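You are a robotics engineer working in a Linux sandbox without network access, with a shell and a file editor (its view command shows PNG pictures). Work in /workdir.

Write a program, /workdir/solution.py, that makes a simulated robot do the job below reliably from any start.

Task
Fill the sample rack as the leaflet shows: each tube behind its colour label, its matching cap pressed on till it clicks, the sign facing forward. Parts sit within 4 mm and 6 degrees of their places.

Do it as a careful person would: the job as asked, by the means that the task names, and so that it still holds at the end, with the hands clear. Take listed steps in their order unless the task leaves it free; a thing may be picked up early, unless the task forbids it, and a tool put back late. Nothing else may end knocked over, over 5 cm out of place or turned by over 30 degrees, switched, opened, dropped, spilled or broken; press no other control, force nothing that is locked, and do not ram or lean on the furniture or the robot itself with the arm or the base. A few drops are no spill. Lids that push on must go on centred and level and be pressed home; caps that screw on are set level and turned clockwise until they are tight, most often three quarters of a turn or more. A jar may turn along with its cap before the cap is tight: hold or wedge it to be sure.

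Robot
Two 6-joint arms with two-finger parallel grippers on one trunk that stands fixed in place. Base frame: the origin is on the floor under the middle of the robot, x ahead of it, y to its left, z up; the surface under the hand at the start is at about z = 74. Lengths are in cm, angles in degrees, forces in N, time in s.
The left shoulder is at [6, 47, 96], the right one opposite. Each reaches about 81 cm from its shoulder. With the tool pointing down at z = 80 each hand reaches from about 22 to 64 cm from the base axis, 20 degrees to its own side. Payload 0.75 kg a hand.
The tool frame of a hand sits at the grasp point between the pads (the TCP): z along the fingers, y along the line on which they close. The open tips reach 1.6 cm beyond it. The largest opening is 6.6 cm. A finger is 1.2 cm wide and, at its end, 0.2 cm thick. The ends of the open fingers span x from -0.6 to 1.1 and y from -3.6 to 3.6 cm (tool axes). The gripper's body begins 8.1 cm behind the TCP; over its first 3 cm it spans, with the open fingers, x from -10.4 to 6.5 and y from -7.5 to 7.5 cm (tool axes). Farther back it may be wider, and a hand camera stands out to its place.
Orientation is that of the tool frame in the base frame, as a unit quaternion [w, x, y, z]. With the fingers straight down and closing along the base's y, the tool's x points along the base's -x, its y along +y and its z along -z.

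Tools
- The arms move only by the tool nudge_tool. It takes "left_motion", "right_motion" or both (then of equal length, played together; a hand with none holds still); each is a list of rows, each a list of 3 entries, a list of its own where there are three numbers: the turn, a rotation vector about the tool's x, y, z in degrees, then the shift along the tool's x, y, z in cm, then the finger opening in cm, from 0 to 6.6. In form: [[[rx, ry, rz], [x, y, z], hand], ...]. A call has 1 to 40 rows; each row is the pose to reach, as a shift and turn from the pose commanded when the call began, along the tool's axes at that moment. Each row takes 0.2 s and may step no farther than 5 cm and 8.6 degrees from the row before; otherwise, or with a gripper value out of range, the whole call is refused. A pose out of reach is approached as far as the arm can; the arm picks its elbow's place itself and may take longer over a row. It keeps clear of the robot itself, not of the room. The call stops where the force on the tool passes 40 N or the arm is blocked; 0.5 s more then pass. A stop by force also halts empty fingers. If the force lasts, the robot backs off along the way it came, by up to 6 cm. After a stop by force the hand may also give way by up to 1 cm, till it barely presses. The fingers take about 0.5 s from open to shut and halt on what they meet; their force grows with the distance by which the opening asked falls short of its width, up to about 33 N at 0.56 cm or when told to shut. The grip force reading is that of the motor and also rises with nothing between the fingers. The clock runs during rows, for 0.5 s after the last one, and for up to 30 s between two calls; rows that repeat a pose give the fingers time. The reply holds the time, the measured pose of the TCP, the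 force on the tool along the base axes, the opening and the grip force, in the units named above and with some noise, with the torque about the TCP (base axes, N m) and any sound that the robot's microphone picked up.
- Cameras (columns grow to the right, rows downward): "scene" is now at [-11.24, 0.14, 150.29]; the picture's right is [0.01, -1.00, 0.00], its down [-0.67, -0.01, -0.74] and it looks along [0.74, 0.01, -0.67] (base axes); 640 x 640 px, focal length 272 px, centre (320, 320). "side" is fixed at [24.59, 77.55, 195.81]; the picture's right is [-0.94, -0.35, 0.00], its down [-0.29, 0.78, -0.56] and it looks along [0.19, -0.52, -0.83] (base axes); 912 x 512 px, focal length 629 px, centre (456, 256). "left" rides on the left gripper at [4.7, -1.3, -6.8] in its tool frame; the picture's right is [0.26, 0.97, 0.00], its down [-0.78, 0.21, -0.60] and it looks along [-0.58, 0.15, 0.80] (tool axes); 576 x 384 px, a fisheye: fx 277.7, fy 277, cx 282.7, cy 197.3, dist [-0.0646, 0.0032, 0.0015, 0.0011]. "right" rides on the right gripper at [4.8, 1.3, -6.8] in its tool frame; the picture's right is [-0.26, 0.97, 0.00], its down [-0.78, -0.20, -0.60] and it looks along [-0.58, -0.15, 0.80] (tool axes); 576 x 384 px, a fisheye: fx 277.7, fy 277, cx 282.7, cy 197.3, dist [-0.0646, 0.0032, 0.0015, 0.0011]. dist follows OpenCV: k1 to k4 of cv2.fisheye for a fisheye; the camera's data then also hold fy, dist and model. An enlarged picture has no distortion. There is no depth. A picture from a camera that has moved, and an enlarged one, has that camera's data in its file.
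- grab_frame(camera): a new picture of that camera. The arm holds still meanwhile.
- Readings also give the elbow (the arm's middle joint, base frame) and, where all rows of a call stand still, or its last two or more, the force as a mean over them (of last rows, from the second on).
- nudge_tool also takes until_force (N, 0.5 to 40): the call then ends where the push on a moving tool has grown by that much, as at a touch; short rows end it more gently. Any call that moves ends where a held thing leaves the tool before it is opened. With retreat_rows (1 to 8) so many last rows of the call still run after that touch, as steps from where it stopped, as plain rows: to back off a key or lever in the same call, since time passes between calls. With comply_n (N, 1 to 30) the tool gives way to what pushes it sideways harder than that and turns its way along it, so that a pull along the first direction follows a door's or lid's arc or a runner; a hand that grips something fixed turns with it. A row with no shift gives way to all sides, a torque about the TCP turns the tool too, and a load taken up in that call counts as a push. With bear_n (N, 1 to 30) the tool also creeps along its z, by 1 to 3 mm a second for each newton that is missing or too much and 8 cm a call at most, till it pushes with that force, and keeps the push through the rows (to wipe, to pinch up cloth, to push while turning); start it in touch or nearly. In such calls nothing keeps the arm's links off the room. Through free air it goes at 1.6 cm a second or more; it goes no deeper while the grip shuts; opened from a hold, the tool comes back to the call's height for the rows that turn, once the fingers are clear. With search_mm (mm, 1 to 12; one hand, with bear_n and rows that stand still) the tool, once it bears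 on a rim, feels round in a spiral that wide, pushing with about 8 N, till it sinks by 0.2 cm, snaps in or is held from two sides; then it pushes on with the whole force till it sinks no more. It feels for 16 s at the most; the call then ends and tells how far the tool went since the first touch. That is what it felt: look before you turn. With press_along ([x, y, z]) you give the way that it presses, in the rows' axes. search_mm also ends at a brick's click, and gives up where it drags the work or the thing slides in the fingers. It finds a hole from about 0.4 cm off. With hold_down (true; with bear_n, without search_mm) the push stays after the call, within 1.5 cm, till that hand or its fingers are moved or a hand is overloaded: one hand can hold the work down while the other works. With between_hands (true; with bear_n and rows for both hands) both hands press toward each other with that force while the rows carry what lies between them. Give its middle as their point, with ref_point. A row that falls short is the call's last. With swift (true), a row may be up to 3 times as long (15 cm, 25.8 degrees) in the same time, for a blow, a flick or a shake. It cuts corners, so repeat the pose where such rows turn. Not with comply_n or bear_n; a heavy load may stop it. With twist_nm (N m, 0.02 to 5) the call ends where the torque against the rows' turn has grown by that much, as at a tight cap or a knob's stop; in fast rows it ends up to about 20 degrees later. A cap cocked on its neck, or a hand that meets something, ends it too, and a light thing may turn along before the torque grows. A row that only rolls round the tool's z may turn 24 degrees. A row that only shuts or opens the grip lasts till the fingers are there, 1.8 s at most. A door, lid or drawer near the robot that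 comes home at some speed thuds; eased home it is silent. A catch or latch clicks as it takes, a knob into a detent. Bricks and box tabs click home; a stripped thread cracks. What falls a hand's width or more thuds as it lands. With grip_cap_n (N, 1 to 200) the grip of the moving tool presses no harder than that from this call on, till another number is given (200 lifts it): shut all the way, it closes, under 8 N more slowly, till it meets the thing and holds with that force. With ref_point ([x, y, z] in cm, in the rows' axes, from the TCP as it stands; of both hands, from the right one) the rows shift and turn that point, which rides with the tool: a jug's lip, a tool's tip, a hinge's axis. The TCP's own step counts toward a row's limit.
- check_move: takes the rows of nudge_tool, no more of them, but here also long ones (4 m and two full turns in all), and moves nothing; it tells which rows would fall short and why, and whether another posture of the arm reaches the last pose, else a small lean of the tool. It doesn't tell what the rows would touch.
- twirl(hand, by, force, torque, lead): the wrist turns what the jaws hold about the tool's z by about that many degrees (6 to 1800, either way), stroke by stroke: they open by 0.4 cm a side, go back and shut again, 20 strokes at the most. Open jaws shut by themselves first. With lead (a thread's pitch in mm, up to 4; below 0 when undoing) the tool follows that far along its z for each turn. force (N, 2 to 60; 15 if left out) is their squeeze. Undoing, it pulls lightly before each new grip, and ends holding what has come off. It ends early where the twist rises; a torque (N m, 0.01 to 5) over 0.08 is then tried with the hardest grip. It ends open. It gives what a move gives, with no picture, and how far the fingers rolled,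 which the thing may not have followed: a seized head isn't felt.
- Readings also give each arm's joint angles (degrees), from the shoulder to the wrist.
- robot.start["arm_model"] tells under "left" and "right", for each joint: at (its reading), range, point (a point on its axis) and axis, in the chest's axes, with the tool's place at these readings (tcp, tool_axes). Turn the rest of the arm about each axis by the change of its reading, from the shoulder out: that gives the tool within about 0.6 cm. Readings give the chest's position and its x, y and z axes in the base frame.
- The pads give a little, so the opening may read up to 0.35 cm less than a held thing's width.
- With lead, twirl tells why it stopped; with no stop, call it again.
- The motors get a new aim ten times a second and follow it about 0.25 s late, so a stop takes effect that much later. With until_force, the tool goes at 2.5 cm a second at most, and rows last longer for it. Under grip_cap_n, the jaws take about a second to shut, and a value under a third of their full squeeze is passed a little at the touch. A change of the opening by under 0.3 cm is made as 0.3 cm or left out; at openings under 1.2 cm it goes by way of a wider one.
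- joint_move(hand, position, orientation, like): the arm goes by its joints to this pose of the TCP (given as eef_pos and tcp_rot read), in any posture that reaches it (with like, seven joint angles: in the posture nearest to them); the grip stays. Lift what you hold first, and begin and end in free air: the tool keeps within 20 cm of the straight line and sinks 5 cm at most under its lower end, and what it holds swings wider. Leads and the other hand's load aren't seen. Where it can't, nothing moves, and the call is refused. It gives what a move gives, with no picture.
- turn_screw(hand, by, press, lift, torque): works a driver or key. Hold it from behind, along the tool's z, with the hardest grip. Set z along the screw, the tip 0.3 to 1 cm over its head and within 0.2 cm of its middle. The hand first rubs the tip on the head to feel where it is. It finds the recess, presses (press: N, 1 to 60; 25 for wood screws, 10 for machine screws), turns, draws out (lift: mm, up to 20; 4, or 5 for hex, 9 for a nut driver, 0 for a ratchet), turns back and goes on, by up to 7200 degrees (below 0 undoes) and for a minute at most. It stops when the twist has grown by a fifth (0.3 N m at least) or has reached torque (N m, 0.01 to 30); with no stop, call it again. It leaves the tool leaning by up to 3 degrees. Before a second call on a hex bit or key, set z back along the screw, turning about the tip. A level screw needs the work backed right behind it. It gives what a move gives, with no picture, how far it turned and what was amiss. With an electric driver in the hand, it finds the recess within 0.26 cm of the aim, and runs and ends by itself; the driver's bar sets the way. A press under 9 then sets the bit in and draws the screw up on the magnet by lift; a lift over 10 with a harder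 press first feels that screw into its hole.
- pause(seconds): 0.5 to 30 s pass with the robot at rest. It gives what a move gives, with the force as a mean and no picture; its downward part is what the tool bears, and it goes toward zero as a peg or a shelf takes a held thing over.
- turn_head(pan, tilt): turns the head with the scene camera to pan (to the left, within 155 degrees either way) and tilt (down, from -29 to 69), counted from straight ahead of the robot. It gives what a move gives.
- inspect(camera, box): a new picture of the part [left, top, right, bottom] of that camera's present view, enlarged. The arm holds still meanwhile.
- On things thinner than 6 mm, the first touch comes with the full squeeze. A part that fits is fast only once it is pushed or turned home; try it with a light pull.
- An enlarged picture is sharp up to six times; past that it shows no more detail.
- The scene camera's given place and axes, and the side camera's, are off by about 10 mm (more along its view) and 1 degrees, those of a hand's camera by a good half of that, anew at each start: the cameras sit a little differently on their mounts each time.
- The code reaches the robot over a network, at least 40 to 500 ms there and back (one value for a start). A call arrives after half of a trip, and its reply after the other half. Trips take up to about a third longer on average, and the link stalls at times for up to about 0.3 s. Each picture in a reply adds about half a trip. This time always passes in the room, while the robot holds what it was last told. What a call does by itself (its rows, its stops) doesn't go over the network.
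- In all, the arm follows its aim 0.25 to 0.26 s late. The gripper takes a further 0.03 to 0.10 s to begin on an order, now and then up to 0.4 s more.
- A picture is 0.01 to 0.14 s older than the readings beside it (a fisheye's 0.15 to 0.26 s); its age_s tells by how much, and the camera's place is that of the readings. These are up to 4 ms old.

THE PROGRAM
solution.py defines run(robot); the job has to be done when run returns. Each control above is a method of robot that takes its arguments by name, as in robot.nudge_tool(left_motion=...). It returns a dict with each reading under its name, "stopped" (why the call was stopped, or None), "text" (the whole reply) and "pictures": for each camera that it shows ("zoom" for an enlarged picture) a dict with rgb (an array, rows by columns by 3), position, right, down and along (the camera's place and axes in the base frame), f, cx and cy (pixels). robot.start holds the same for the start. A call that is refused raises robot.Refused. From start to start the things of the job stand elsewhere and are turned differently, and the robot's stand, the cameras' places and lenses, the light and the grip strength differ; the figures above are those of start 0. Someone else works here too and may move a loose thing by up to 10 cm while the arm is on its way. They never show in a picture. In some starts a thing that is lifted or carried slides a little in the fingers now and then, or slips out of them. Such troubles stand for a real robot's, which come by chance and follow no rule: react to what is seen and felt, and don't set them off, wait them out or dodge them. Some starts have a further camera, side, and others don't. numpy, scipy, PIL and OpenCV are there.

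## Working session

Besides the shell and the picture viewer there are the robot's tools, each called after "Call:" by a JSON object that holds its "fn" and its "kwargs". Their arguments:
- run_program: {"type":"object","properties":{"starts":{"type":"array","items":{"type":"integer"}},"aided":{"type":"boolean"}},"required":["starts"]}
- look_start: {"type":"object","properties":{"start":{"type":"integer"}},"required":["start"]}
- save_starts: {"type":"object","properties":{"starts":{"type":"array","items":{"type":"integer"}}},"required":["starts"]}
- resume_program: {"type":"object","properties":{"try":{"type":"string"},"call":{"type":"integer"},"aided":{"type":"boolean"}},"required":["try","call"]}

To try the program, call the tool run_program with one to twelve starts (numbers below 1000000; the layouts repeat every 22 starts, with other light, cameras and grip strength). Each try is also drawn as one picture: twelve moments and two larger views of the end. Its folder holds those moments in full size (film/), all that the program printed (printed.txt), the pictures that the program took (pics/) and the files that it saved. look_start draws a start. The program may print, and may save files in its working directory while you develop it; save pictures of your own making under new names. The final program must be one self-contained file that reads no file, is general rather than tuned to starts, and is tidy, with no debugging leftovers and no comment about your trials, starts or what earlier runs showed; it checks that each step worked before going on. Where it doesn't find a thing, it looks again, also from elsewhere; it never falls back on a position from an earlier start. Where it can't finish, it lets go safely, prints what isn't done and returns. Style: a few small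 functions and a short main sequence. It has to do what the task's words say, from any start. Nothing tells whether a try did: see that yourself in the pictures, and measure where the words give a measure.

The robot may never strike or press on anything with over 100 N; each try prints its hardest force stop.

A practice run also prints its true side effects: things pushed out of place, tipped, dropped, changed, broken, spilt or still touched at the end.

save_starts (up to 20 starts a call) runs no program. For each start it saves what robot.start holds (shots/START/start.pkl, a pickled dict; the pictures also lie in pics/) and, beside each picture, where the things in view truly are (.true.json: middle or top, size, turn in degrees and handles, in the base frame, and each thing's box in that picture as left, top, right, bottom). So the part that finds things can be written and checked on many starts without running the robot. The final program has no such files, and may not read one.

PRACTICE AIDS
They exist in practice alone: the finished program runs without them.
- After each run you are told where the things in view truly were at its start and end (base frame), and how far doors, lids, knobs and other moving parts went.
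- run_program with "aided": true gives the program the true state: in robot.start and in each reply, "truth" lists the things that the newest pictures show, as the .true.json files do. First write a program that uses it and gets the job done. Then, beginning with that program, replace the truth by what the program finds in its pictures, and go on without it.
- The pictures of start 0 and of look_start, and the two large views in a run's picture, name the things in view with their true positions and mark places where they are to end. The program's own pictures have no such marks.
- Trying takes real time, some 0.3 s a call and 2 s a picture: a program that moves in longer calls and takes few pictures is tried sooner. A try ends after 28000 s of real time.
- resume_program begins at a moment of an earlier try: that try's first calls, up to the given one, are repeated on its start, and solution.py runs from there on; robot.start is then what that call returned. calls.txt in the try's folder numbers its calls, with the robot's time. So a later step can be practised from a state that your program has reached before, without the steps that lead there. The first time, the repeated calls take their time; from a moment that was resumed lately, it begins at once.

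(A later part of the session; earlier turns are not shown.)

```bash
cd /workdir; python3 -c "
import json,glob,pickle
for s in range(22):
    T={}
    for f in glob.glob(f'shots/{s}/pics/*.true.json'):
        for t in json.load(open(f))['things']:
            T[t['name']]=t
    d=pickle.load(open(f'shots/{s}/start.pkl','rb'))
    print('==',s,list(d['pictures']),d['left_eef_pos'],d['right_eef_pos'],d['head pan, tilt'],d['chest position'], d['pictures']['scene']['position'])
    for n,t in T.items(): print('  ',n,t['centre'],t['size'],t['yaw'],t['tilt'],t['foot_top_z'])
" > all_truth.txt; head -70 all_truth.txt; grep -E "==|rack|sign" all_truth.txt; python3 -c "import cv2,scipy,numpy,PIL;print(cv2.__version__,scipy.__version__,numpy.__version__,PIL.__version__)"; python3 -c "import matplotlib" ; python3 -c "import sklearn"; python3 -c "import torch"; python3 -c "import mujoco"; which gcc g++ cc
```

```text
== 0 ['scene', 'right', 'left', 'side'] [32.92, 12.94, 102.71] [37.54, -18.44, 101.25] [0.9, 42.3] [0.01, 0.0, 95.99] [-1.1240e+01  1.4000e-01  1.5029e+02]
   sample rack [62.7, 12.1, 79.9] [30.0, 14.6, 11.8] -89.0 0 [74.0, 85.8]
   black button tube [54.6, 50.3, 78.8] [2.7, 2.7, 9.5] -45.0 0 [74.0, 83.5]
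   red button tube [58.9, -15.2, 78.8] [2.7, 2.7, 9.5] -67.0 0 [74.0, 83.5]
   blue button tube [43.3, 25.5, 78.8] [2.7, 2.7, 9.5] -112.0 0 [74.0, 83.5]
   yellow button tube [61.2, -24.4, 78.8] [2.7, 2.7, 9.5] -121.0 0 [74.0, 83.5]
   green button tube [61.0, 32.2, 78.8] [2.7, 2.7, 9.5] -62.0 0 [74.0, 83.5]
   pink button tube [50.3, -30.8, 78.8] [2.7, 2.7, 9.5] -87.0 0 [74.0, 83.5]
   orange button tube [50.6, 18.1, 78.8] [2.7, 2.7, 9.5] -106.0 0 [74.0, 83.5]
   purple button tube [51.7, -20.2, 78.8] [2.7, 2.7, 9.5] -67.0 0 [74.0, 83.5]
   header sign [69.6, 41.2, 79.2] [20.0, 0.5, 9.5] -59.0 0 [74.5, 84.0]
   black tube cap [33.7, -10.8, 75.0] [3.2, 3.2, 1.9] 140.0 0 [74.0, 75.9]
   red tube cap [53.0, 39.3, 75.0] [3.2, 3.2, 1.9] -5.0 0 [74.0, 75.9]
   blue tube cap [54.1, -36.6, 75.0] [3.2, 3.2, 1.9] -163.0 0 [74.0, 75.9]
   yellow tube cap [49.8, 28.9, 75.0] [3.2, 3.2, 1.9] -116.0 0 [74.0, 75.9]
   green tube cap [44.4, -10.3, 75.0] [3.2, 3.2, 1.9] -124.0 0 [74.0, 75.9]
   pink tube cap [37.5, 32.1, 75.0] [3.2, 3.2, 1.9] -45.0 0 [74.0, 75.9]
== 1 ['scene', 'right', 'left', 'side'] [34.18, 9.28, 101.87] [31.55, -16.09, 104.81] [-1.0, 40.8] [0.0, 0.0, 95.99] [-11.11  -0.17 150.53]
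   sample rack [62.4, 6.0, 79.9] [30.0, 14.6, 11.8] 6.0 0 [74.0, 85.8]
   black button tube [58.9, 35.0, 78.8] [2.7, 2.7, 9.5] -91.0 0 [74.0, 83.5]
   red button tube [53.6, -18.2, 78.8] [2.7, 2.7, 9.5] 66.0 0 [74.0, 83.5]
   blue button tube [51.4, 26.6, 78.8] [2.7, 2.7, 9.5] -124.0 0 [74.0, 83.5]
   yellow button tube [63.4, -24.8, 78.8] [2.7, 2.7, 9.5] -62.0 0 [74.0, 83.5]
   green button tube [61.0, 28.4, 78.8] [2.7, 2.7, 9.5] -84.0 0 [74.0, 83.5]
   pink button tube [59.6, -39.1, 78.8] [2.7, 2.7, 9.5] -111.0 0 [74.0, 83.5]
   orange button tube [52.9, 21.0, 78.8] [2.7, 2.7, 9.5] -63.0 0 [74.0, 83.5]
   purple button tube [52.2, -31.5, 78.8] [2.7, 2.7, 9.5] -112.0 0 [74.0, 83.5]
   header sign [68.5, 32.2, 79.2] [20.0, 0.5, 9.5] -79.0 0 [74.5, 84.0]
   black tube cap [35.9, -23.9, 75.0] [3.2, 3.2, 1.9] 125.0 0 [74.0, 75.9]
   red tube cap [51.3, 33.6, 75.0] [3.2, 3.2, 1.9] -42.0 0 [74.0, 75.9]
   blue tube cap [37.6, -40.9, 75.0] [3.2, 3.2, 1.9] 122.0 0 [74.0, 75.9]
   yellow tube cap [34.5, 12.2, 75.0] [3.2, 3.2, 1.9] -77.0 0 [74.0, 75.9]
   green tube cap [32.8, -10.3, 75.0] [3.2, 3.2, 1.9] 106.0 0 [74.0, 75.9]
   pink tube cap [43.6, 23.8, 75.0] [3.2, 3.2, 1.9] -61.0 0 [74.0, 75.9]
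== 2 ['scene', 'right', 'left', 'side'] [31.42, 16.44, 110.36] [33.01, -12.83, 101.31] [6.6, 59.3] [-0.01, 0.02, 95.99] [-13.23   0.86 147.74]
   sample rack [58.0, 10.1, 79.9] [30.0, 14.6, 11.8] -95.0 0 [74.0, 85.8]
   black button tube [52.2, 49.6, 78.8] [2.7, 2.7, 9.5] -55.0 0 [74.0, 83.5]
   red button tube [41.4, -2.2, 78.8] [2.7, 2.7, 9.5] -120.0 0 [74.0, 83.5]
   blue button tube [52.1, 38.1, 78.8] [2.7, 2.7, 9.5] -64.0 0 [74.0, 83.5]
   yellow button tube [63.0, -13.3, 78.8] [2.7, 2.7, 9.5] -127.0 0 [74.0, 83.5]
   green button tube [51.8, 44.1, 78.8] [2.7, 2.7, 9.5] -81.0 0 [74.0, 83.5]
   pink button tube [58.8, -35.9, 78.8] [2.7, 2.7, 9.5] -54.0 0 [74.0, 83.5]
   orange button tube [51.9, 32.5, 78.8] [2.7, 2.7, 9.5] -82.0 0 [74.0, 83.5]
   purple button tube [54.5, -9.3, 78.8] [2.7, 2.7, 9.5] -103.0 0 [74.0, 83.5]
   header sign [63.1, 41.5, 79.2] [20.0, 0.5, 9.5] -60.0 0 [74.5, 84.0]
   black tube cap [52.7, -16.6, 75.0] [3.2, 3.2, 1.9] 122.0 0 [74.0, 75.9]
   red tube cap [39.1, 44.8, 75.0] [3.2, 3.2, 1.9] -167.0 0 [74.0, 75.9]
   blue tube cap [40.0, -34.3, 75.0] [3.2, 3.2, 1.9] -139.0 0 [74.0, 75.9]
   yellow tube cap [35.2, 21.1, 75.0] [3.2, 3.2, 1.9] -66.0 0 [74.0, 75.9]
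   green tube cap [45.4, -9.7, 75.0] [3.2, 3.2, 1.9] 57.0 0 [74.0, 75.9]
   pink tube cap [44.6, 25.0, 75.0] [3.2, 3.2, 1.9] -43.0 0 [74.0, 75.9]
== 3 ['scene', 'right', 'left', 'side'] [35.39, 1.08, 97.98] [32.97, -25.71, 104.68] [-11.2, 42.0] [0.01, 0.0, 96.0] [-11.4   -1.83 150.32]
   sample rack [61.9, -9.2, 79.9] [30.0, 14.6, 11.8] -99.0 0 [74.0, 85.8]
   black button tube [56.8, 30.2, 78.8] [2.7, 2.7, 9.5] 147.0 0 [74.0, 83.5]
   red button tube [46.6, -24.4, 78.8] [2.7, 2.7, 9.5] -110.0 0 [74.0, 83.5]
   blue button tube [61.3, 20.0, 78.8] [2.7, 2.7, 9.5] -88.0 0 [74.0, 83.5]
   yellow button tube [54.5, -31.4, 78.8] [2.7, 2.7, 9.5] -88.0 0 [74.0, 83.5]
   green button tube [53.4, 23.6, 78.8] [2.7, 2.7, 9.5] -55.0 0 [74.0, 83.5]
   pink button tube [52.6, -47.3, 78.8] [2.7, 2.7, 9.5] -88.0 0 [74.0, 83.5]
   orange button tube [62.1, 11.6, 78.8] [2.7, 2.7, 9.5] -85.0 0 [74.0, 83.5]
   purple button tube [63.6, -39.0, 78.8] [2.7, 2.7, 9.5] -94.0 0 [74.0, 83.5]
   header sign [72.8, 18.2, 79.2] [20.0, 0.5, 9.5] -76.0 0 [74.5, 84.0]
   black tube cap [51.6, -40.4, 75.0] [3.2, 3.2, 1.9] 111.0 0 [74.0, 75.9]
   red tube cap [35.4, 12.9, 75.0] [3.2, 3.2, 1.9] 21.0 0 [74.0, 75.9]
   blue tube cap [37.2, -45.8, 75.0] [3.2, 3.2, 1.9] -147.0 0 [74.0, 75.9]
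   yellow tube cap [39.2, -0.6, 75.0] [3.2, 3.2, 1.9] -73.0 0 [74.0, 75.9]
   green tube cap [43.9, -32.0, 75.0] [3.2, 3.2, 1.9] 60.0 0 [74.0, 75.9]
   pink tube cap [44.4, 20.4, 75.0] [3.2, 3.2, 1.9] -41.0 0 [74.0, 75.9]
== 4 ['scene', 'right', 'left', 'side'] [35.64, 21.93, 103.39] [32.86, -13.14, 100.61] [7.8, 50.0] [0.0, 0.01, 96.0] [-12.1    1.17 149.06]
   sample rack [62.2, 14.3, 79.9] [30.0, 14.6, 11.8] 2.0 0 [74.0, 85.8]
== 0 ['scene', 'right', 'left', 'side'] [32.92, 12.94, 102.71] [37.54, -18.44, 101.25] [0.9, 42.3] [0.01, 0.0, 95.99] [-1.1240e+01  1.4000e-01  1.5029e+02]
   sample rack [62.7, 12.1, 79.9] [30.0, 14.6, 11.8] -89.0 0 [74.0, 85.8]
   header sign [69.6, 41.2, 79.2] [20.0, 0.5, 9.5] -59.0 0 [74.5, 84.0]
== 1 ['scene', 'right', 'left', 'side'] [34.18, 9.28, 101.87] [31.55, -16.09, 104.81] [-1.0, 40.8] [0.0, 0.0, 95.99] [-11.11  -0.17 150.53]
   sample rack [62.4, 6.0, 79.9] [30.0, 14.6, 11.8] 6.0 0 [74.0, 85.8]
   header sign [68.5, 32.2, 79.2] [20.0, 0.5, 9.5] -79.0 0 [74.5, 84.0]
== 2 ['scene', 'right', 'left', 'side'] [31.42, 16.44, 110.36] [33.01, -12.83, 101.31] [6.6, 59.3] [-0.01, 0.02, 95.99] [-13.23   0.86 147.74]
   sample rack [58.0, 10.1, 79.9] [30.0, 14.6, 11.8] -95.0 0 [74.0, 85.8]
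   header sign [63.1, 41.5, 79.2] [20.0, 0.5, 9.5] -60.0 0 [74.5, 84.0]
== 3 ['scene', 'right', 'left', 'side'] [35.39, 1.08, 97.98] [32.97, -25.71, 104.68] [-11.2, 42.0] [0.01, 0.0, 96.0] [-11.4   -1.83 150.32]
   sample rack [61.9, -9.2, 79.9] [30.0, 14.6, 11.8] -99.0 0 [74.0, 85.8]
   header sign [72.8, 18.2, 79.2] [20.0, 0.5, 9.5] -76.0 0 [74.5, 84.0]
== 4 ['scene', 'right', 'left', 'side'] [35.64, 21.93, 103.39] [32.86, -13.14, 100.61] [7.8, 50.0] [0.0, 0.01, 96.0] [-12.1    1.17 149.06]
   sample rack [62.2, 14.3, 79.9] [30.0, 14.6, 11.8] 2.0 0 [74.0, 85.8]
   header sign [73.4, 34.5, 79.2] [20.0, 0.5, 9.5] -122.0 0 [74.5, 84.0]
== 5 ['scene', 'right', 'left', 'side'] [35.39, 0.14, 97.94] [32.93, -36.78, 106.7] [-9.0, 57.8] [0.01, 0.01, 96.01] [-13.08  -1.2  147.93]
   sample rack [61.9, -10.8, 79.9] [30.0, 14.6, 11.8] -101.0 0 [74.0, 85.8]
   header sign [64.0, 15.3, 79.2] [20.0, 0.5, 9.5] -51.0 0 [74.5, 84.0]
== 6 ['scene', 'right', 'left', 'side'] [34.9, 5.69, 101.87] [43.33, -37.92, 104.97] [-4.4, 46.3] [-0.01, 0.01, 96.0] [-11.66  -0.69 149.63]
   sample rack [61.2, -11.1, 79.9] [30.0, 14.6, 11.8] -74.0 0 [74.0, 85.8]
   header sign [69.4, 17.9, 79.2] [20.0, 0.5, 9.5] -110.0 0 [74.5, 84.0]
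== 7 ['scene', 'right', 'left', 'side'] [34.23, 8.92, 98.13] [36.56, -27.24, 103.74] [2.2, 50.8] [-0.01, 0.01, 96.0] [-12.13   0.33 148.93]
   sample rack [54.4, -0.1, 79.9] [30.0, 14.6, 11.8] -96.0 0 [74.0, 85.8]
   header sign [77.7, 27.5, 79.2] [20.0, 0.5, 9.5] -111.0 0 [74.5, 84.0]
== 8 ['scene', 'right', 'left', 'side'] [35.12, 4.23, 101.82] [42.34, -40.82, 100.64] [-5.8, 46.9] [-0.0, 0.02, 96.0] [-11.74  -0.91 149.53]
   sample rack [60.0, -10.4, 79.9] [30.0, 14.6, 11.8] -102.0 0 [74.0, 85.8]
   header sign [66.7, 19.9, 79.2] [20.0, 0.5, 9.5] -96.0 0 [74.5, 84.0]
== 9 ['scene', 'right', 'left', 'side'] [27.19, 10.07, 105.98] [36.02, -21.19, 101.95] [6.0, 53.0] [-0.0, -0.01, 95.99] [-12.42   0.88 148.62]
   sample rack [55.4, 1.4, 79.9] [30.0, 14.6, 11.8] -94.0 0 [74.0, 85.8]
   header sign [77.4, 23.0, 79.2] [20.0, 0.5, 9.5] -127.0 0 [74.5, 84.0]
== 10 ['scene', 'right', 'left', 'side'] [32.48, 14.12, 100.43] [31.79, -15.65, 104.01] [3.4, 41.6] [-0.01, -0.01, 95.99] [-11.19   0.57 150.4 ]
   sample rack [60.3, 10.1, 79.9] [30.0, 14.6, 11.8] -77.0 0 [74.0, 85.8]
   header sign [76.3, 38.8, 79.2] [20.0, 0.5, 9.5] -87.0 0 [74.5, 84.0]
== 11 ['scene', 'right', 'left', 'side'] [34.1, 9.54, 98.13] [35.68, -21.76, 100.87] [0.2, 56.6] [0.0, 0.0, 96.0] [-1.283e+01  3.000e-02  1.481e+02]
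   sample rack [56.2, -1.5, 79.9] [30.0, 14.6, 11.8] -92.0 0 [74.0, 85.8]
   header sign [62.0, 29.5, 79.2] [20.0, 0.5, 9.5] -89.0 0 [74.5, 84.0]
== 12 ['scene', 'right', 'left', 'side'] [35.3, 2.93, 98.02] [37.44, -38.77, 108.41] [-6.6, 41.0] [0.0, 0.02, 96.01] [-11.2   -1.1  150.49]
   sample rack [58.6, -10.9, 79.9] [30.0, 14.6, 11.8] -90.0 0 [74.0, 85.8]
   header sign [72.8, 17.9, 79.2] [20.0, 0.5, 9.5] -129.0 0 [74.5, 84.0]
== 13 ['scene', 'right', 'left', 'side'] [34.83, 6.16, 98.15] [38.01, -25.25, 104.29] [1.9, 45.2] [-0.0, -0.01, 96.0] [-11.53   0.31 149.8 ]
   sample rack [50.9, -0.6, 79.9] [30.0, 14.6, 11.8] 155.0 0 [74.0, 85.8]
   header sign [66.7, 30.9, 79.2] [20.0, 0.5, 9.5] -88.0 0 [74.5, 84.0]
== 14 ['scene', 'right', 'left', 'side'] [33.83, 10.46, 100.3] [44.04, -33.81, 100.48] [-1.9, 40.6] [-0.01, -0.02, 96.0] [-11.1   -0.32 150.56]
   sample rack [56.5, -0.7, 79.9] [30.0, 14.6, 11.8] -100.0 0 [74.0, 85.8]
   header sign [63.6, 32.8, 79.2] [20.0, 0.5, 9.5] -65.0 0 [74.5, 84.0]
== 15 ['scene', 'right', 'left', 'side'] [32.79, 13.42, 104.02] [32.76, -13.47, 101.27] [5.2, 40.4] [0.01, -0.0, 95.99] [-11.12   0.87 150.59]
   sample rack [58.9, 9.0, 79.9] [30.0, 14.6, 11.8] -93.0 0 [74.0, 85.8]
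   header sign [70.5, 40.7, 79.2] [20.0, 0.5, 9.5] -82.0 0 [74.5, 84.0]
== 16 ['scene', 'right', 'left', 'side'] [34.22, 9.28, 100.87] [42.32, -30.0, 102.61] [-2.4, 54.0] [-0.01, 0.02, 96.01] [-12.51  -0.34 148.46]
   sample rack [55.0, -5.9, 79.9] [30.0, 14.6, 11.8] 5.0 0 [74.0, 85.8]
   header sign [75.6, 18.1, 79.2] [20.0, 0.5, 9.5] -103.0 0 [74.5, 84.0]
== 17 ['scene', 'right', 'left', 'side'] [39.1, 61.48, 96.78] [42.13, -36.87, 109.01] [-14.1, 59.1] [-0.0, 0.01, 95.99] [-13.38  -1.83 147.77]
   sample rack [58.6, -10.2, 79.9] [30.0, 14.6, 11.8] -87.0 0 [74.0, 85.8]
   header sign [74.6, 16.9, 79.2] [20.0, 0.5, 9.5] -102.0 0 [74.5, 84.0]
== 18 ['scene', 'right', 'left', 'side'] [28.93, 2.47, 106.4] [34.76, -31.71, 107.76] [-4.6, 49.9] [0.02, -0.01, 96.0] [-12.05  -0.7  149.08]
   sample rack [63.7, -10.8, 79.9] [30.0, 14.6, 11.8] -79.0 0 [74.0, 85.8]
   header sign [70.4, 20.1, 79.2] [20.0, 0.5, 9.5] -126.0 0 [74.5, 84.0]
== 19 ['scene', 'right', 'left', 'side'] [33.78, 10.79, 104.98] [32.56, -26.3, 109.38] [-3.6, 44.1] [0.0, 0.0, 96.01] [-11.43  -0.58 149.99]
   sample rack [53.7, -1.3, 79.9] [30.0, 14.6, 11.8] -88.0 0 [74.0, 85.8]
   header sign [74.3, 30.1, 79.2] [20.0, 0.5, 9.5] -118.0 0 [74.5, 84.0]
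== 20 ['scene', 'right', 'left', 'side'] [28.02, 7.62, 107.33] [32.28, -14.6, 103.12] [-4.8, 54.6] [0.01, 0.0, 96.0] [-12.61  -0.67 148.37]
   sample rack [56.1, 3.0, 79.9] [30.0, 14.6, 11.8] 5.0 0 [74.0, 85.8]
   header sign [61.2, 26.1, 79.2] [20.0, 0.5, 9.5] -75.0 0 [74.5, 84.0]
== 21 ['scene', 'right', 'left', 'side'] [33.8, 10.6, 102.44] [33.63, -11.03, 101.64] [2.4, 51.5] [0.0, 0.0, 96.01] [-12.21   0.36 148.83]
   sample rack [57.6, 9.7, 79.9] [30.0, 14.6, 11.8] -85.0 0 [74.0, 85.8]
   header sign [62.8, 39.8, 79.2] [20.0, 0.5, 9.5] -112.0 0 [74.5, 84.0]
4.12.0 1.16.1 2.3.5 12.3.0Traceback (most recent call last):
  File "<string>", line 1, in <module>
    import matplotlib
ModuleNotFoundError: No module named 'matplotlib'
Traceback (most recent call last):
  File "<string>", line 1, in <module>
    import sklearn
ModuleNotFoundError: No module named 'sklearn'
Traceback (most recent call last):
  File "<string>", line 1, in <module>
    import torch
ModuleNotFoundError: No module named 'torch'
which: no gcc in (/usr/local/sbin:/usr/local/bin:/usr/sbin:/usr/bin:/sbin:/bin)
which: no g++ in (/usr/local/sbin:/usr/local/bin:/usr/sbin:/usr/bin:/sbin:/bin)
which: no cc in (/usr/local/sbin:/usr/local/bin:/usr/sbin:/usr/bin:/sbin:/bin)
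```

```bash
cd /workdir; mkdir -p v; python3 -c "
import cv2,numpy as np
ims=[]
for s in range(22):
    im=cv2.imread(f'shots/{s}/pics/000_scene.png')[200:460,80:560].copy()
    cv2.putText(im,str(s),(5,20),0,0.7,(0,0,255),2)
    ims.append(im)
ims+= [ims[0]*0]*2
for k in range(2):
    cv2.imwrite(f'v/m{k}.png',np.vstack([np.hstack(ims[k*12+i*3:k*12+i*3+3]) for i in range(4)]))
"
```

```text
(no output)
```

View /workdir/v/m0.png

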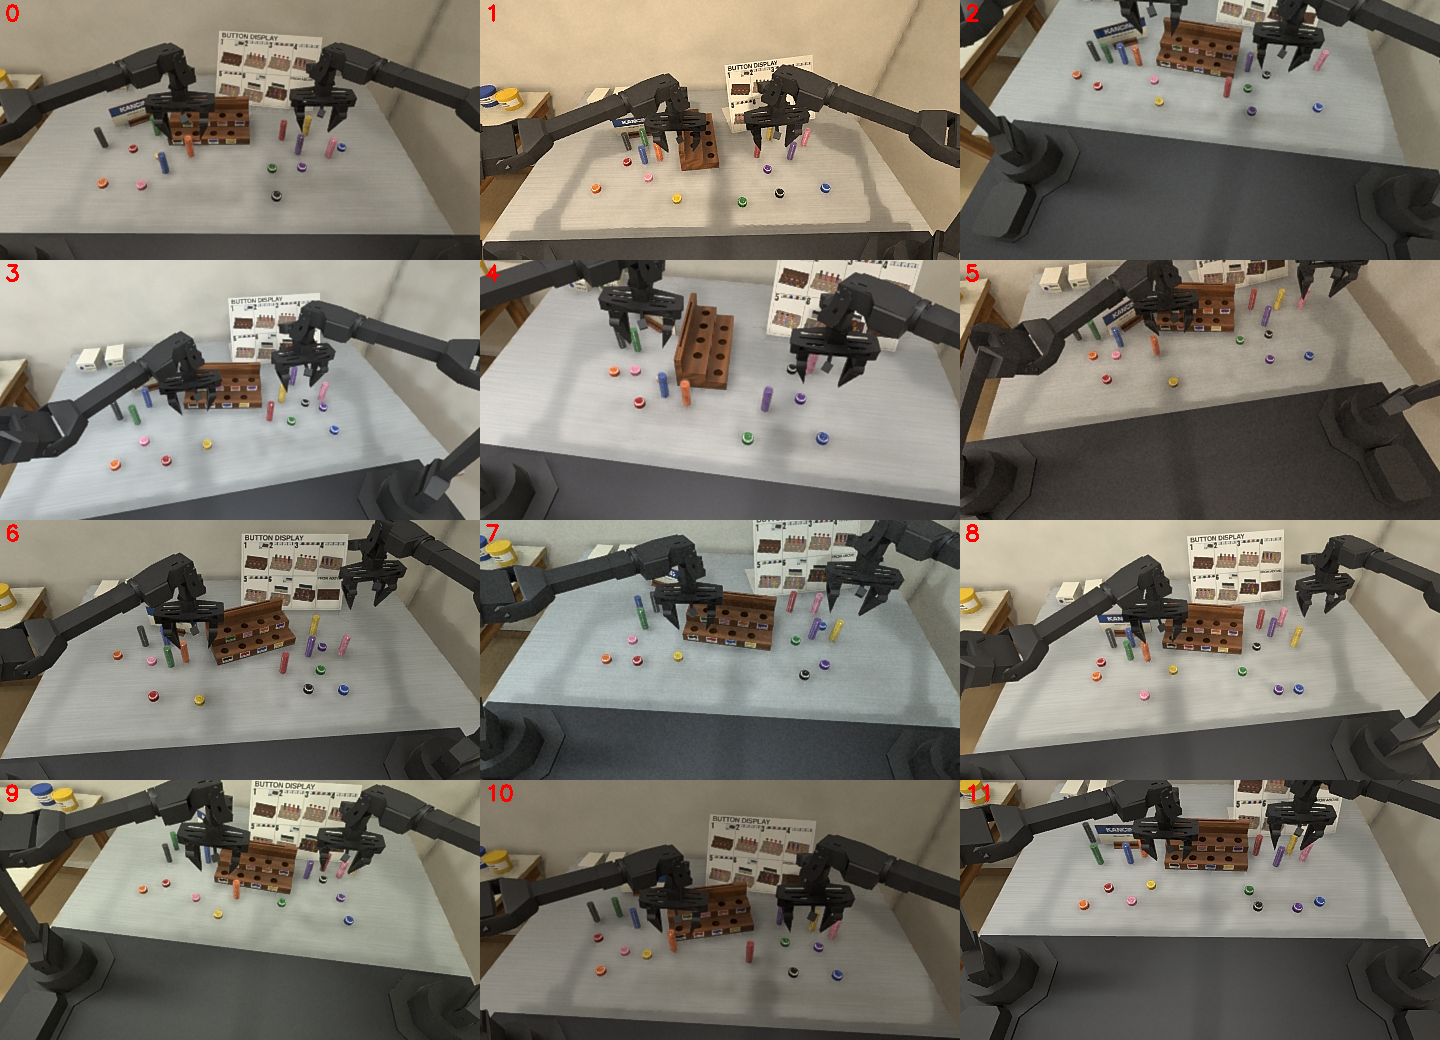

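View /workdir/v/m1.png

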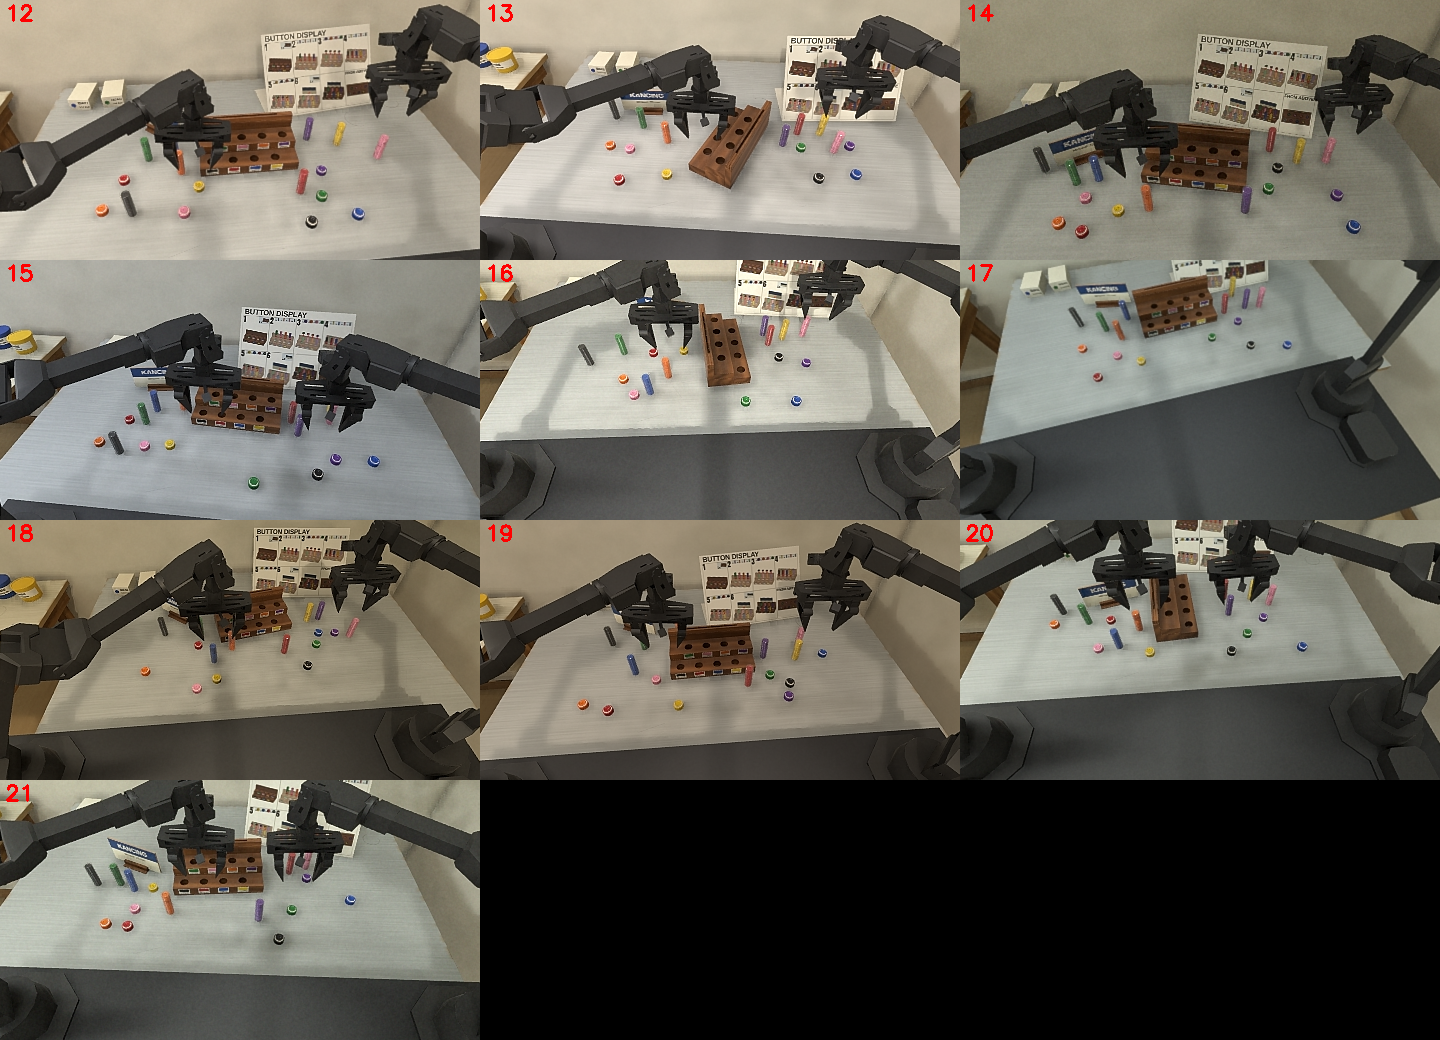

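```bash
cd /workdir; cat > solution.py <<'EOF'
import numpy as np, pickle
from scipy.spatial.transform import Rotation as Rot
def run(robot):
    s=robot.start
    print([k for k in s]); 
    print([m for m in dir(robot) if not m.startswith('_')])
    rows=lambda v,n:[[[0,0,0],[v[0]*(i+1)/n,v[1]*(i+1)/n,v[2]*(i+1)/n],6.6] for i in range(n)]
    r=robot.nudge_tool(left_motion=rows((0,35,-5),10),right_motion=rows((0,-35,-5),10))
    print(r['text']); print(list(r['pictures']))
    r=robot.grab_frame(camera='scene')
    print(r['text'])
    for box in ([290,225,410,315],[295,228,355,273],[350,228,410,273],[295,268,355,313],[350,268,410,313],[240,280,340,355],[180,280,260,340],[340,300,440,410]):
        r=robot.inspect(camera='scene',box=box)
        print(r['text'],{k:(v.shape if k=='rgb' else v) for k,v in r['pictures']['zoom'].items()})
    for box in ([240,40,440,270],[330,190,470,370],[290,320,420,450]):
        r=robot.inspect(camera='side',box=box)
    print(r.get('truth'))
EOF
```

```text
(no output)
```

Call:
{"fn": "run_program", "kwargs": {"starts": [0], "aided": true}}

```text
start 0: the program ran to its end; ended at 4 s after 13 calls; force stops 0; side effects: none; picture: runs/003_start0/film.png
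truly, at the start (base frame, cm): sample rack middle [62.7, 12.1, 79.9], turned -89.0 degrees; black button tube middle [54.6, 50.3, 78.8], turned -45.0 degrees; red button tube middle [58.9, -15.2, 78.8], turned -67.0 degrees; blue button tube middle [43.3, 25.5, 78.8], turned -112.0 degrees; yellow button tube middle [61.2, -24.4, 78.8], turned -121.0 degrees; green button tube middle [61.0, 32.2, 78.8], turned -62.0 degrees; pink button tube middle [50.3, -30.8, 78.8], turned -87.0 degrees; orange button tube middle [50.6, 18.1, 78.8], turned -106.0 degrees; purple button tube middle [51.7, -20.2, 78.8], turned -67.0 degrees; header sign middle [69.6, 41.2, 79.2], turned -59.0 degrees; black tube cap middle [33.7, -10.8, 75.0], turned 140.0 degrees; red tube cap middle [53.0, 39.3, 75.0], turned -5.0 degrees; blue tube cap middle [54.1, -36.6, 75.0], turned -163.0 degrees; yellow tube cap middle [49.8, 28.9, 75.0], turned -116.0 degrees; green tube cap middle [44.4, -10.3, 75.0], turned -124.0 degrees; pink tube cap middle [37.5, 32.1, 75.0], turned -45.0 degrees
truly, at the end (base frame, cm): sample rack middle [62.7, 12.1, 79.9], turned -89.0 degrees; black button tube middle [54.6, 50.3, 78.8], turned -45.0 degrees; red button tube middle [58.9, -15.2, 78.8], turned -67.0 degrees; blue button tube middle [43.3, 25.5, 78.8], turned -112.0 degrees; yellow button tube middle [61.2, -24.4, 78.8], turned -121.0 degrees; green button tube middle [61.0, 32.2, 78.8], turned -62.0 degrees; pink button tube middle [50.3, -30.8, 78.8], turned -87.0 degrees; orange button tube middle [50.6, 18.1, 78.8], turned -106.0 degrees; purple button tube middle [51.7, -20.2, 78.8], turned -67.0 degrees; header sign middle [69.6, 41.2, 79.2], turned -59.0 degrees; black tube cap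 middle [33.7, -10.8, 75.0], turned 140.0 degrees; red tube cap middle [53.0, 39.3, 75.0], turned -5.0 degrees; blue tube cap middle [54.1, -36.6, 75.0], turned -163.0 degrees; yellow tube cap middle [49.8, 28.9, 75.0], turned -116.0 degrees; green tube cap middle [44.4, -10.3, 75.0], turned -124.0 degrees; pink tube cap middle [37.5, 32.1, 75.0], turned -45.0 degrees
cx and cy of its own {'position': array([-1.1240e+01,  1.4000e-01,  1.5029e+02]), 'right': array([ 0.0149, -0.9999,  0.    ]), 'down': array([-0.6723, -0.01  , -0.7402]), 'along': array([ 0.7401,  0.0111, -0.6724]), 'f': 1585.1, 'cx': -87.3, 'cy': 116.4, 'age_s': 0.047, 'rgb': (640, 640, 3)}
[{'name': 'sample rack', 'centre': [62.7, 12.1, 79.9], 'size': [30.0, 14.6, 11.8], 'yaw': -89.0, 'tilt': 0, 'foot_top_z': [74.0, 85.8]}, {'name': 'black button tube', 'centre': [54.6, 50.3, 78.8], 'size': [2.7, 2.7, 9.5], 'yaw': -45.0, 'tilt': 0, 'foot_top_z': [74.0, 83.5]}, {'name': 'red button tube', 'centre': [58.9, -15.2, 78.8], 'size': [2.7, 2.7, 9.5], 'yaw': -67.0, 'tilt': 0, 'foot_top_z': [74.0, 83.5]}, {'name': 'blue button tube', 'centre': [43.3, 25.5, 78.8], 'size': [2.7, 2.7, 9.5], 'yaw': -112.0, 'tilt': 0, 'foot_top_z': [74.0, 83.5]}, {'name': 'yellow button tube', 'centre': [61.2, -24.4, 78.8], 'size': [2.7, 2.7, 9.5], 'yaw': -121.0, 'tilt': 0, 'foot_top_z': [74.0, 83.5]}, {'name': 'green button tube', 'centre': [61.0, 32.2, 78.8], 'size': [2.7, 2.7, 9.5], 'yaw': -62.0, 'tilt': 0, 'foot_top_z': [74.0, 83.5]}, {'name': 'pink button tube', 'centre': [50.3, -30.8, 78.8], 'size': [2.7, 2.7, 9.5], 'yaw': -87.0, 'tilt': 0, 'foot_top_z': [74.0, 83.5]}, {'name': 'orange button tube', 'centre': [50.6, 18.1, 78.8], 'size': [2.7, 2.7, 9.5], 'yaw': -106.0, 'tilt': 0, 'foot_top_z': [74.0, 83.5]}, {'name': 'purple button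 tube', 'centre': [51.7, -20.2, 78.8], 'size': [2.7, 2.7, 9.5], 'yaw': -67.0, 'tilt': 0, 'foot_top_z': [74.0, 83.5]}, {'name': 'header sign', 'centre': [69.6, 41.2, 79.2], 'size': [20.0, 0.5, 9.5], 'yaw': -59.0, 'tilt': 0, 'foot_top_z': [74.5, 84.0]}, {'name': 'black tube cap', 'centre': [33.7, -10.8, 75.0], 'size': [3.2, 3.2, 1.9], 'yaw': 140.0, 'tilt': 0, 'foot_top_z': [74.0, 75.9]}, {'name': 'red tube cap', 'centre': [53.0, 39.3, 75.0], 'size': [3.2, 3.2, 1.9], 'yaw': -5.0, 'tilt': 0, 'foot_top_z': [74.0, 75.9]}, {'name': 'blue tube cap', 'centre': [54.1, -36.6, 75.0], 'size': [3.2, 3.2, 1.9], 'yaw': -163.0, 'tilt': 0, 'foot_top_z': [74.0, 75.9]}, {'name': 'yellow tube cap', 'centre': [49.8, 28.9, 75.0], 'size': [3.2, 3.2, 1.9], 'yaw': -116.0, 'tilt': 0, 'foot_top_z': [74.0, 75.9]}, {'name': 'green tube cap', 'centre': [44.4, -10.3, 75.0], 'size': [3.2, 3.2, 1.9], 'yaw': -124.0, 'tilt': 0, 'foot_top_z': [74.0, 75.9]}, {'name': 'pink tube cap', 'centre': [37.5, 32.1, 75.0], 'size': [3.2, 3.2, 1.9], 'yaw': -45.0, 'tilt': 0, 'foot_top_z': [74.0, 75.9]}]
```

```bash
cd /workdir; ls -R runs/003_start0; cat runs/003_start0/calls.txt; head -c 3500 runs/003_start0/printed.txt
```

```text
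runs/003_start0:
calls.txt
film
film.png
pics
printed.txt
solution.py

runs/003_start0/film:
00_0s.png
01_0s.png
02_0s.png
03_3s.png
04_3s.png
05_3s.png
06_3s.png
07_3s.png
08_3s.png
09_4s.png
10_4s.png
11_4s.png

runs/003_start0/pics:
000_left.json
000_left.png
000_right.json
000_right.png
000_scene.json
000_scene.png
000_side.json
000_side.png
002_scene.json
002_scene.png
003_zoom.json
003_zoom.png
004_zoom.json
004_zoom.png
005_zoom.json
005_zoom.png
006_zoom.json
006_zoom.png
007_zoom.json
007_zoom.png
008_zoom.json
008_zoom.png
009_zoom.json
009_zoom.png
010_zoom.json
010_zoom.png
011_zoom.json
011_zoom.png
012_zoom.json
012_zoom.png
013_zoom.json
013_zoom.png
1 2.6 s nudge_tool
2 2.6 s grab_frame
3 2.7 s inspect
4 2.9 s inspect
5 2.9 s inspect
6 3.0 s inspect
7 3.1 s inspect
8 3.2 s inspect
9 3.3 s inspect
10 3.4 s inspect
11 3.5 s inspect
12 3.6 s inspect
13 3.7 s inspect
['stopped', 'text', 'time_s', 'left_eef_pos', 'left_tcp_rot', 'left_ft_force', 'left_moment', 'left_gripper_width', 'left_grip_force', 'left_joint angles', 'left_elbow', 'right_eef_pos', 'right_tcp_rot', 'right_ft_force', 'right_moment', 'right_gripper_width', 'right_grip_force', 'right_joint angles', 'right_elbow', 'chest position', 'chest axes', 'head pan, tilt', 'truth', 'pictures', 'arm_model']
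['Refused', 'start']
time_s: 2.6
left_eef_pos: [33.02, 47.96, 107.1]
left_tcp_rot: [-0.012, 0.001, 1.0, -0.004]
left_ft_force: [4.0, -0.2, -3.4]
left_moment: [0.07, -0.33, 0.0]
left_gripper_width: 6.61
left_grip_force: 0.1
left_joint angles: [-2.3, -15.8, 0.0, 104.7, 0.4, 92.6, -2.4]
left_elbow: [3.51, 46.89, 126.49]
right_eef_pos: [37.54, -53.23, 106.28]
right_tcp_rot: [-0.004, -0.002, 1.0, 0.004]
right_ft_force: [-6.2, 1.1, -5.8]
right_moment: [-0.13, -0.21, -0.01]
right_gripper_width: 6.61
right_grip_force: 0.1
right_joint angles: [-11.5, -6.7, 0.0, 97.2, 0.4, 90.2, -11.8]
right_elbow: [8.3, -47.48, 126.51]
left joints allow a turn about the tool's z of: [170.0, -170.0]
right joints allow a turn about the tool's z of: [180.0, -160.0]
chest position: [0.01, 0.0, 95.99]
chest axes: [[1.0, 0.0, 0.0], [0.0, 1.0, 0.0], [0.0, 0.0, 1.0]]
head pan, tilt: [0.9, 42.3]
[]
taken
5.33 times; it has an f, cx and cy of its own {'position': array([-1.1240e+01,  1.4000e-01,  1.5029e+02]), 'right': array([ 0.0149, -0.9999,  0.    ]), 'down': array([-0.6723, -0.01  , -0.7402]), 'along': array([ 0.7401,  0.0111, -0.6724]), 'f': 1453.0, 'cx': 160.0, 'cy': 586.7, 'age_s': 0.024, 'rgb': (640, 640, 3)}
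10.67 times; it has an f, cx and cy of its own {'position': array([-1.1240e+01,  1.4000e-01,  1.5029e+02]), 'right': array([ 0.0149, -0.9999,  0.    ]), 'down': array([-0.6723, -0.01  , -0.7402]), 'along': array([ 0.7401,  0.0111, -0.6724]), 'f': 2906.0, 'cx': 266.7, 'cy': 1061.3, 'age_s': 0.034, 'rgb': (640, 640, 3)}
10.67 times; it has an f, cx and cy of its own {'position': array([-1.1240e+01,  1.4000e-01,  1.5029e+02]), 'right': array([ 0.0149, -0.9999,  0.    ]), 'down': array([-0.6723, -0.01  , -0.7402]), 'along': array([ 0.7401,  0.0111, -0.6724]), 'f': 2906.0, 'cx': -320.0, 'cy': 1061.3, 'age_s': 0.024, 'rgb': (640, 640, 3)}
10.67 times; it has an f, cx and cy of its own {'position': array([-1.1240e+01,  1.4000e-01,  1.5029e+02]), 'right': array([ 0.0149, -0.9999,  0.    ]), 'down': array([-0.6723, -0.01  , -0.7402]), 'along': array([ 0.7401,  0.0111, -0.6724]), 'f': 2906.0, 'cx': 266.7, 'cy': 634.7, 'age_s': 0.024, 'rgb': (640, 640, 3)}
10.67 times; it has an f, cx and cy of its own {'position': array([-1.1240e+01,  1.4000e-01,  1.5029e+02]), 'right': array([ 0.0149, -0.9999,  0.    ]), 'down': array([-0.6723, -0.01  , -0.7402]), 'along': array([ 0.7401,  0.0111, -0.6724]), 'f': 2906.0, 'cx': -320.0, 'cy': 634.7, 'age_s': 0.047, 'rgb': (640, 640, 3)}
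6.40 times; it has an f, cx and cy of its own {'position': array([-1.1240e+01,  1.4000e-01,  1.5029e+02]), 'right': array([ 0.0149, -0.9999,  0.    ]), 'down': array([-0.6723, -0.01  , -0.7402]), 'along': array([ 0.7401,  0.0111, -0.6724]), 'f': 1743.6, 'cx': 512.0, 'cy': 336.0, 'age_s': 0.024, 'rgb': (640, 640, 3)}
8.00 times; it has an f, cx and cy of its own {'position': array([-1.1240e+01,  1.4000e-01,  1.5029e+02]), 'right': array([ 0.0149, -0.9999,  0.    ]), 'down': array([-0.6723, -0.01  , -0.7402]), 'along': array([ 0.7401,  0.0111, -0.6724]), 'f': 2179.5, 'cx': 1120.0, 'cy': 400.0, 'age_s': 0.047, 'r
```

View /workdir/runs/003_start0/film.png

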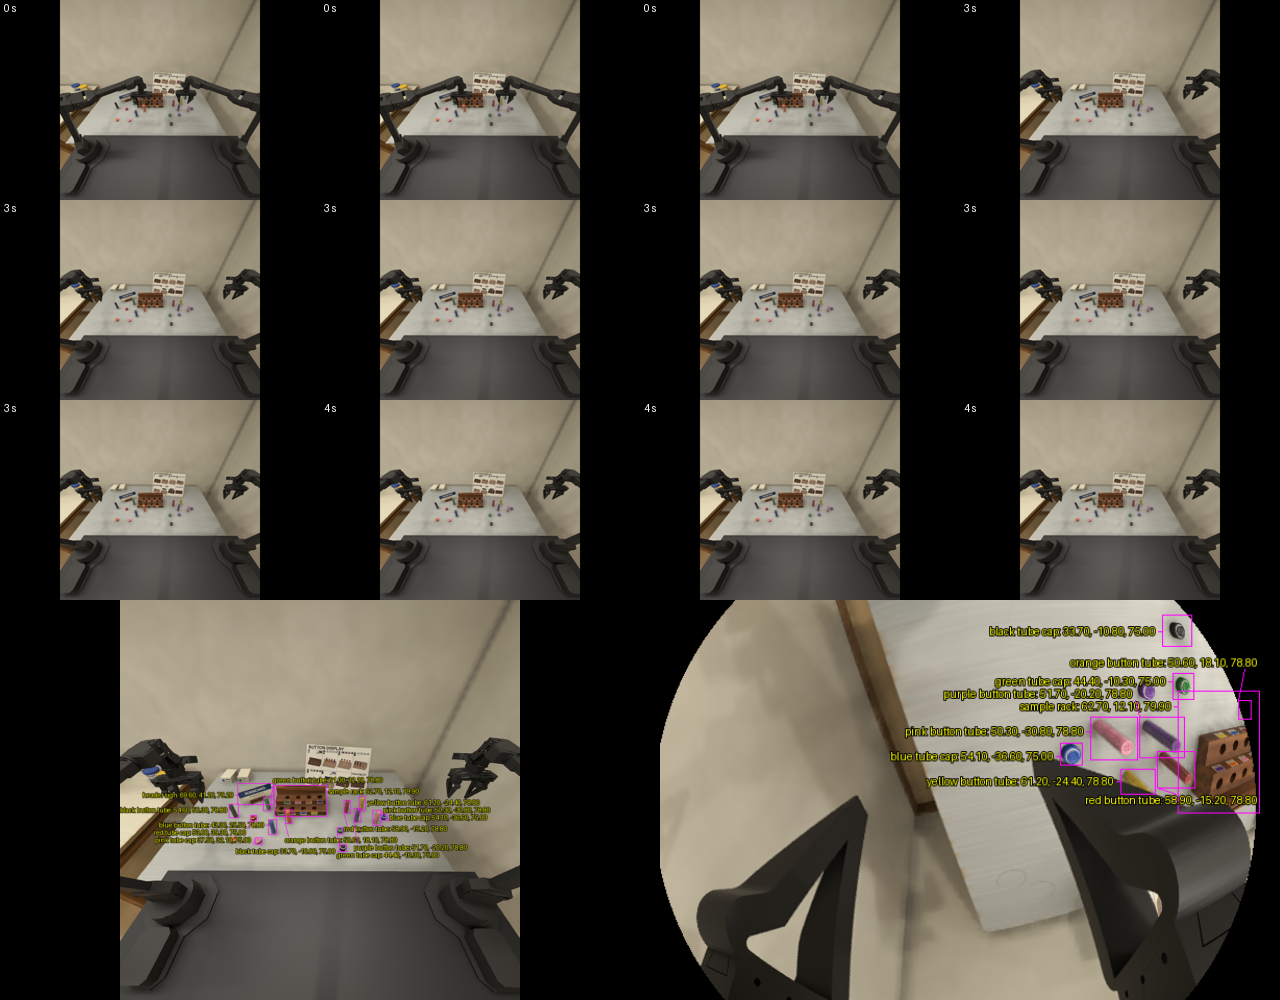

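```bash
cd /workdir; cat > mont.py <<'EOF'
import sys,cv2,numpy as np
# usage: mont.py out cols size files...
out,cols,size=sys.argv[1],int(sys.argv[2]),int(sys.argv[3])
ims=[]
for f in sys.argv[4:]:
    im=cv2.imread(f); h,w=im.shape[:2]; k=size/w
    im=cv2.resize(im,(size,int(h*k)),interpolation=cv2.INTER_AREA if k<1 else cv2.INTER_CUBIC)
    lab='/'.join(f.split('/')[-3::2]) if '/pics/' in f else f.split('/')[-1]
    cv2.putText(im,lab,(3,14),0,0.45,(0,0,0),3);cv2.putText(im,lab,(3,14),0,0.45,(0,255,255),1)
    ims.append(im)
H=max(i.shape[0] for i in ims)
ims=[np.pad(i,((0,H-i.shape[0]),(0,0),(0,0))) for i in ims]
while len(ims)%cols: ims.append(ims[0]*0)
cv2.imwrite(out,np.vstack([np.hstack(ims[i:i+cols]) for i in range(0,len(ims),cols)]))
EOF
P=runs/003_start0/pics; python3 mont.py v/a.png 2 760 $P/004_zoom.png $P/005_zoom.png $P/006_zoom.png $P/007_zoom.png;  python3 mont.py v/b.png 2 760 $P/008_zoom.png $P/009_zoom.png $P/010_zoom.png $P/012_zoom.png
```

```text
(no output)
```

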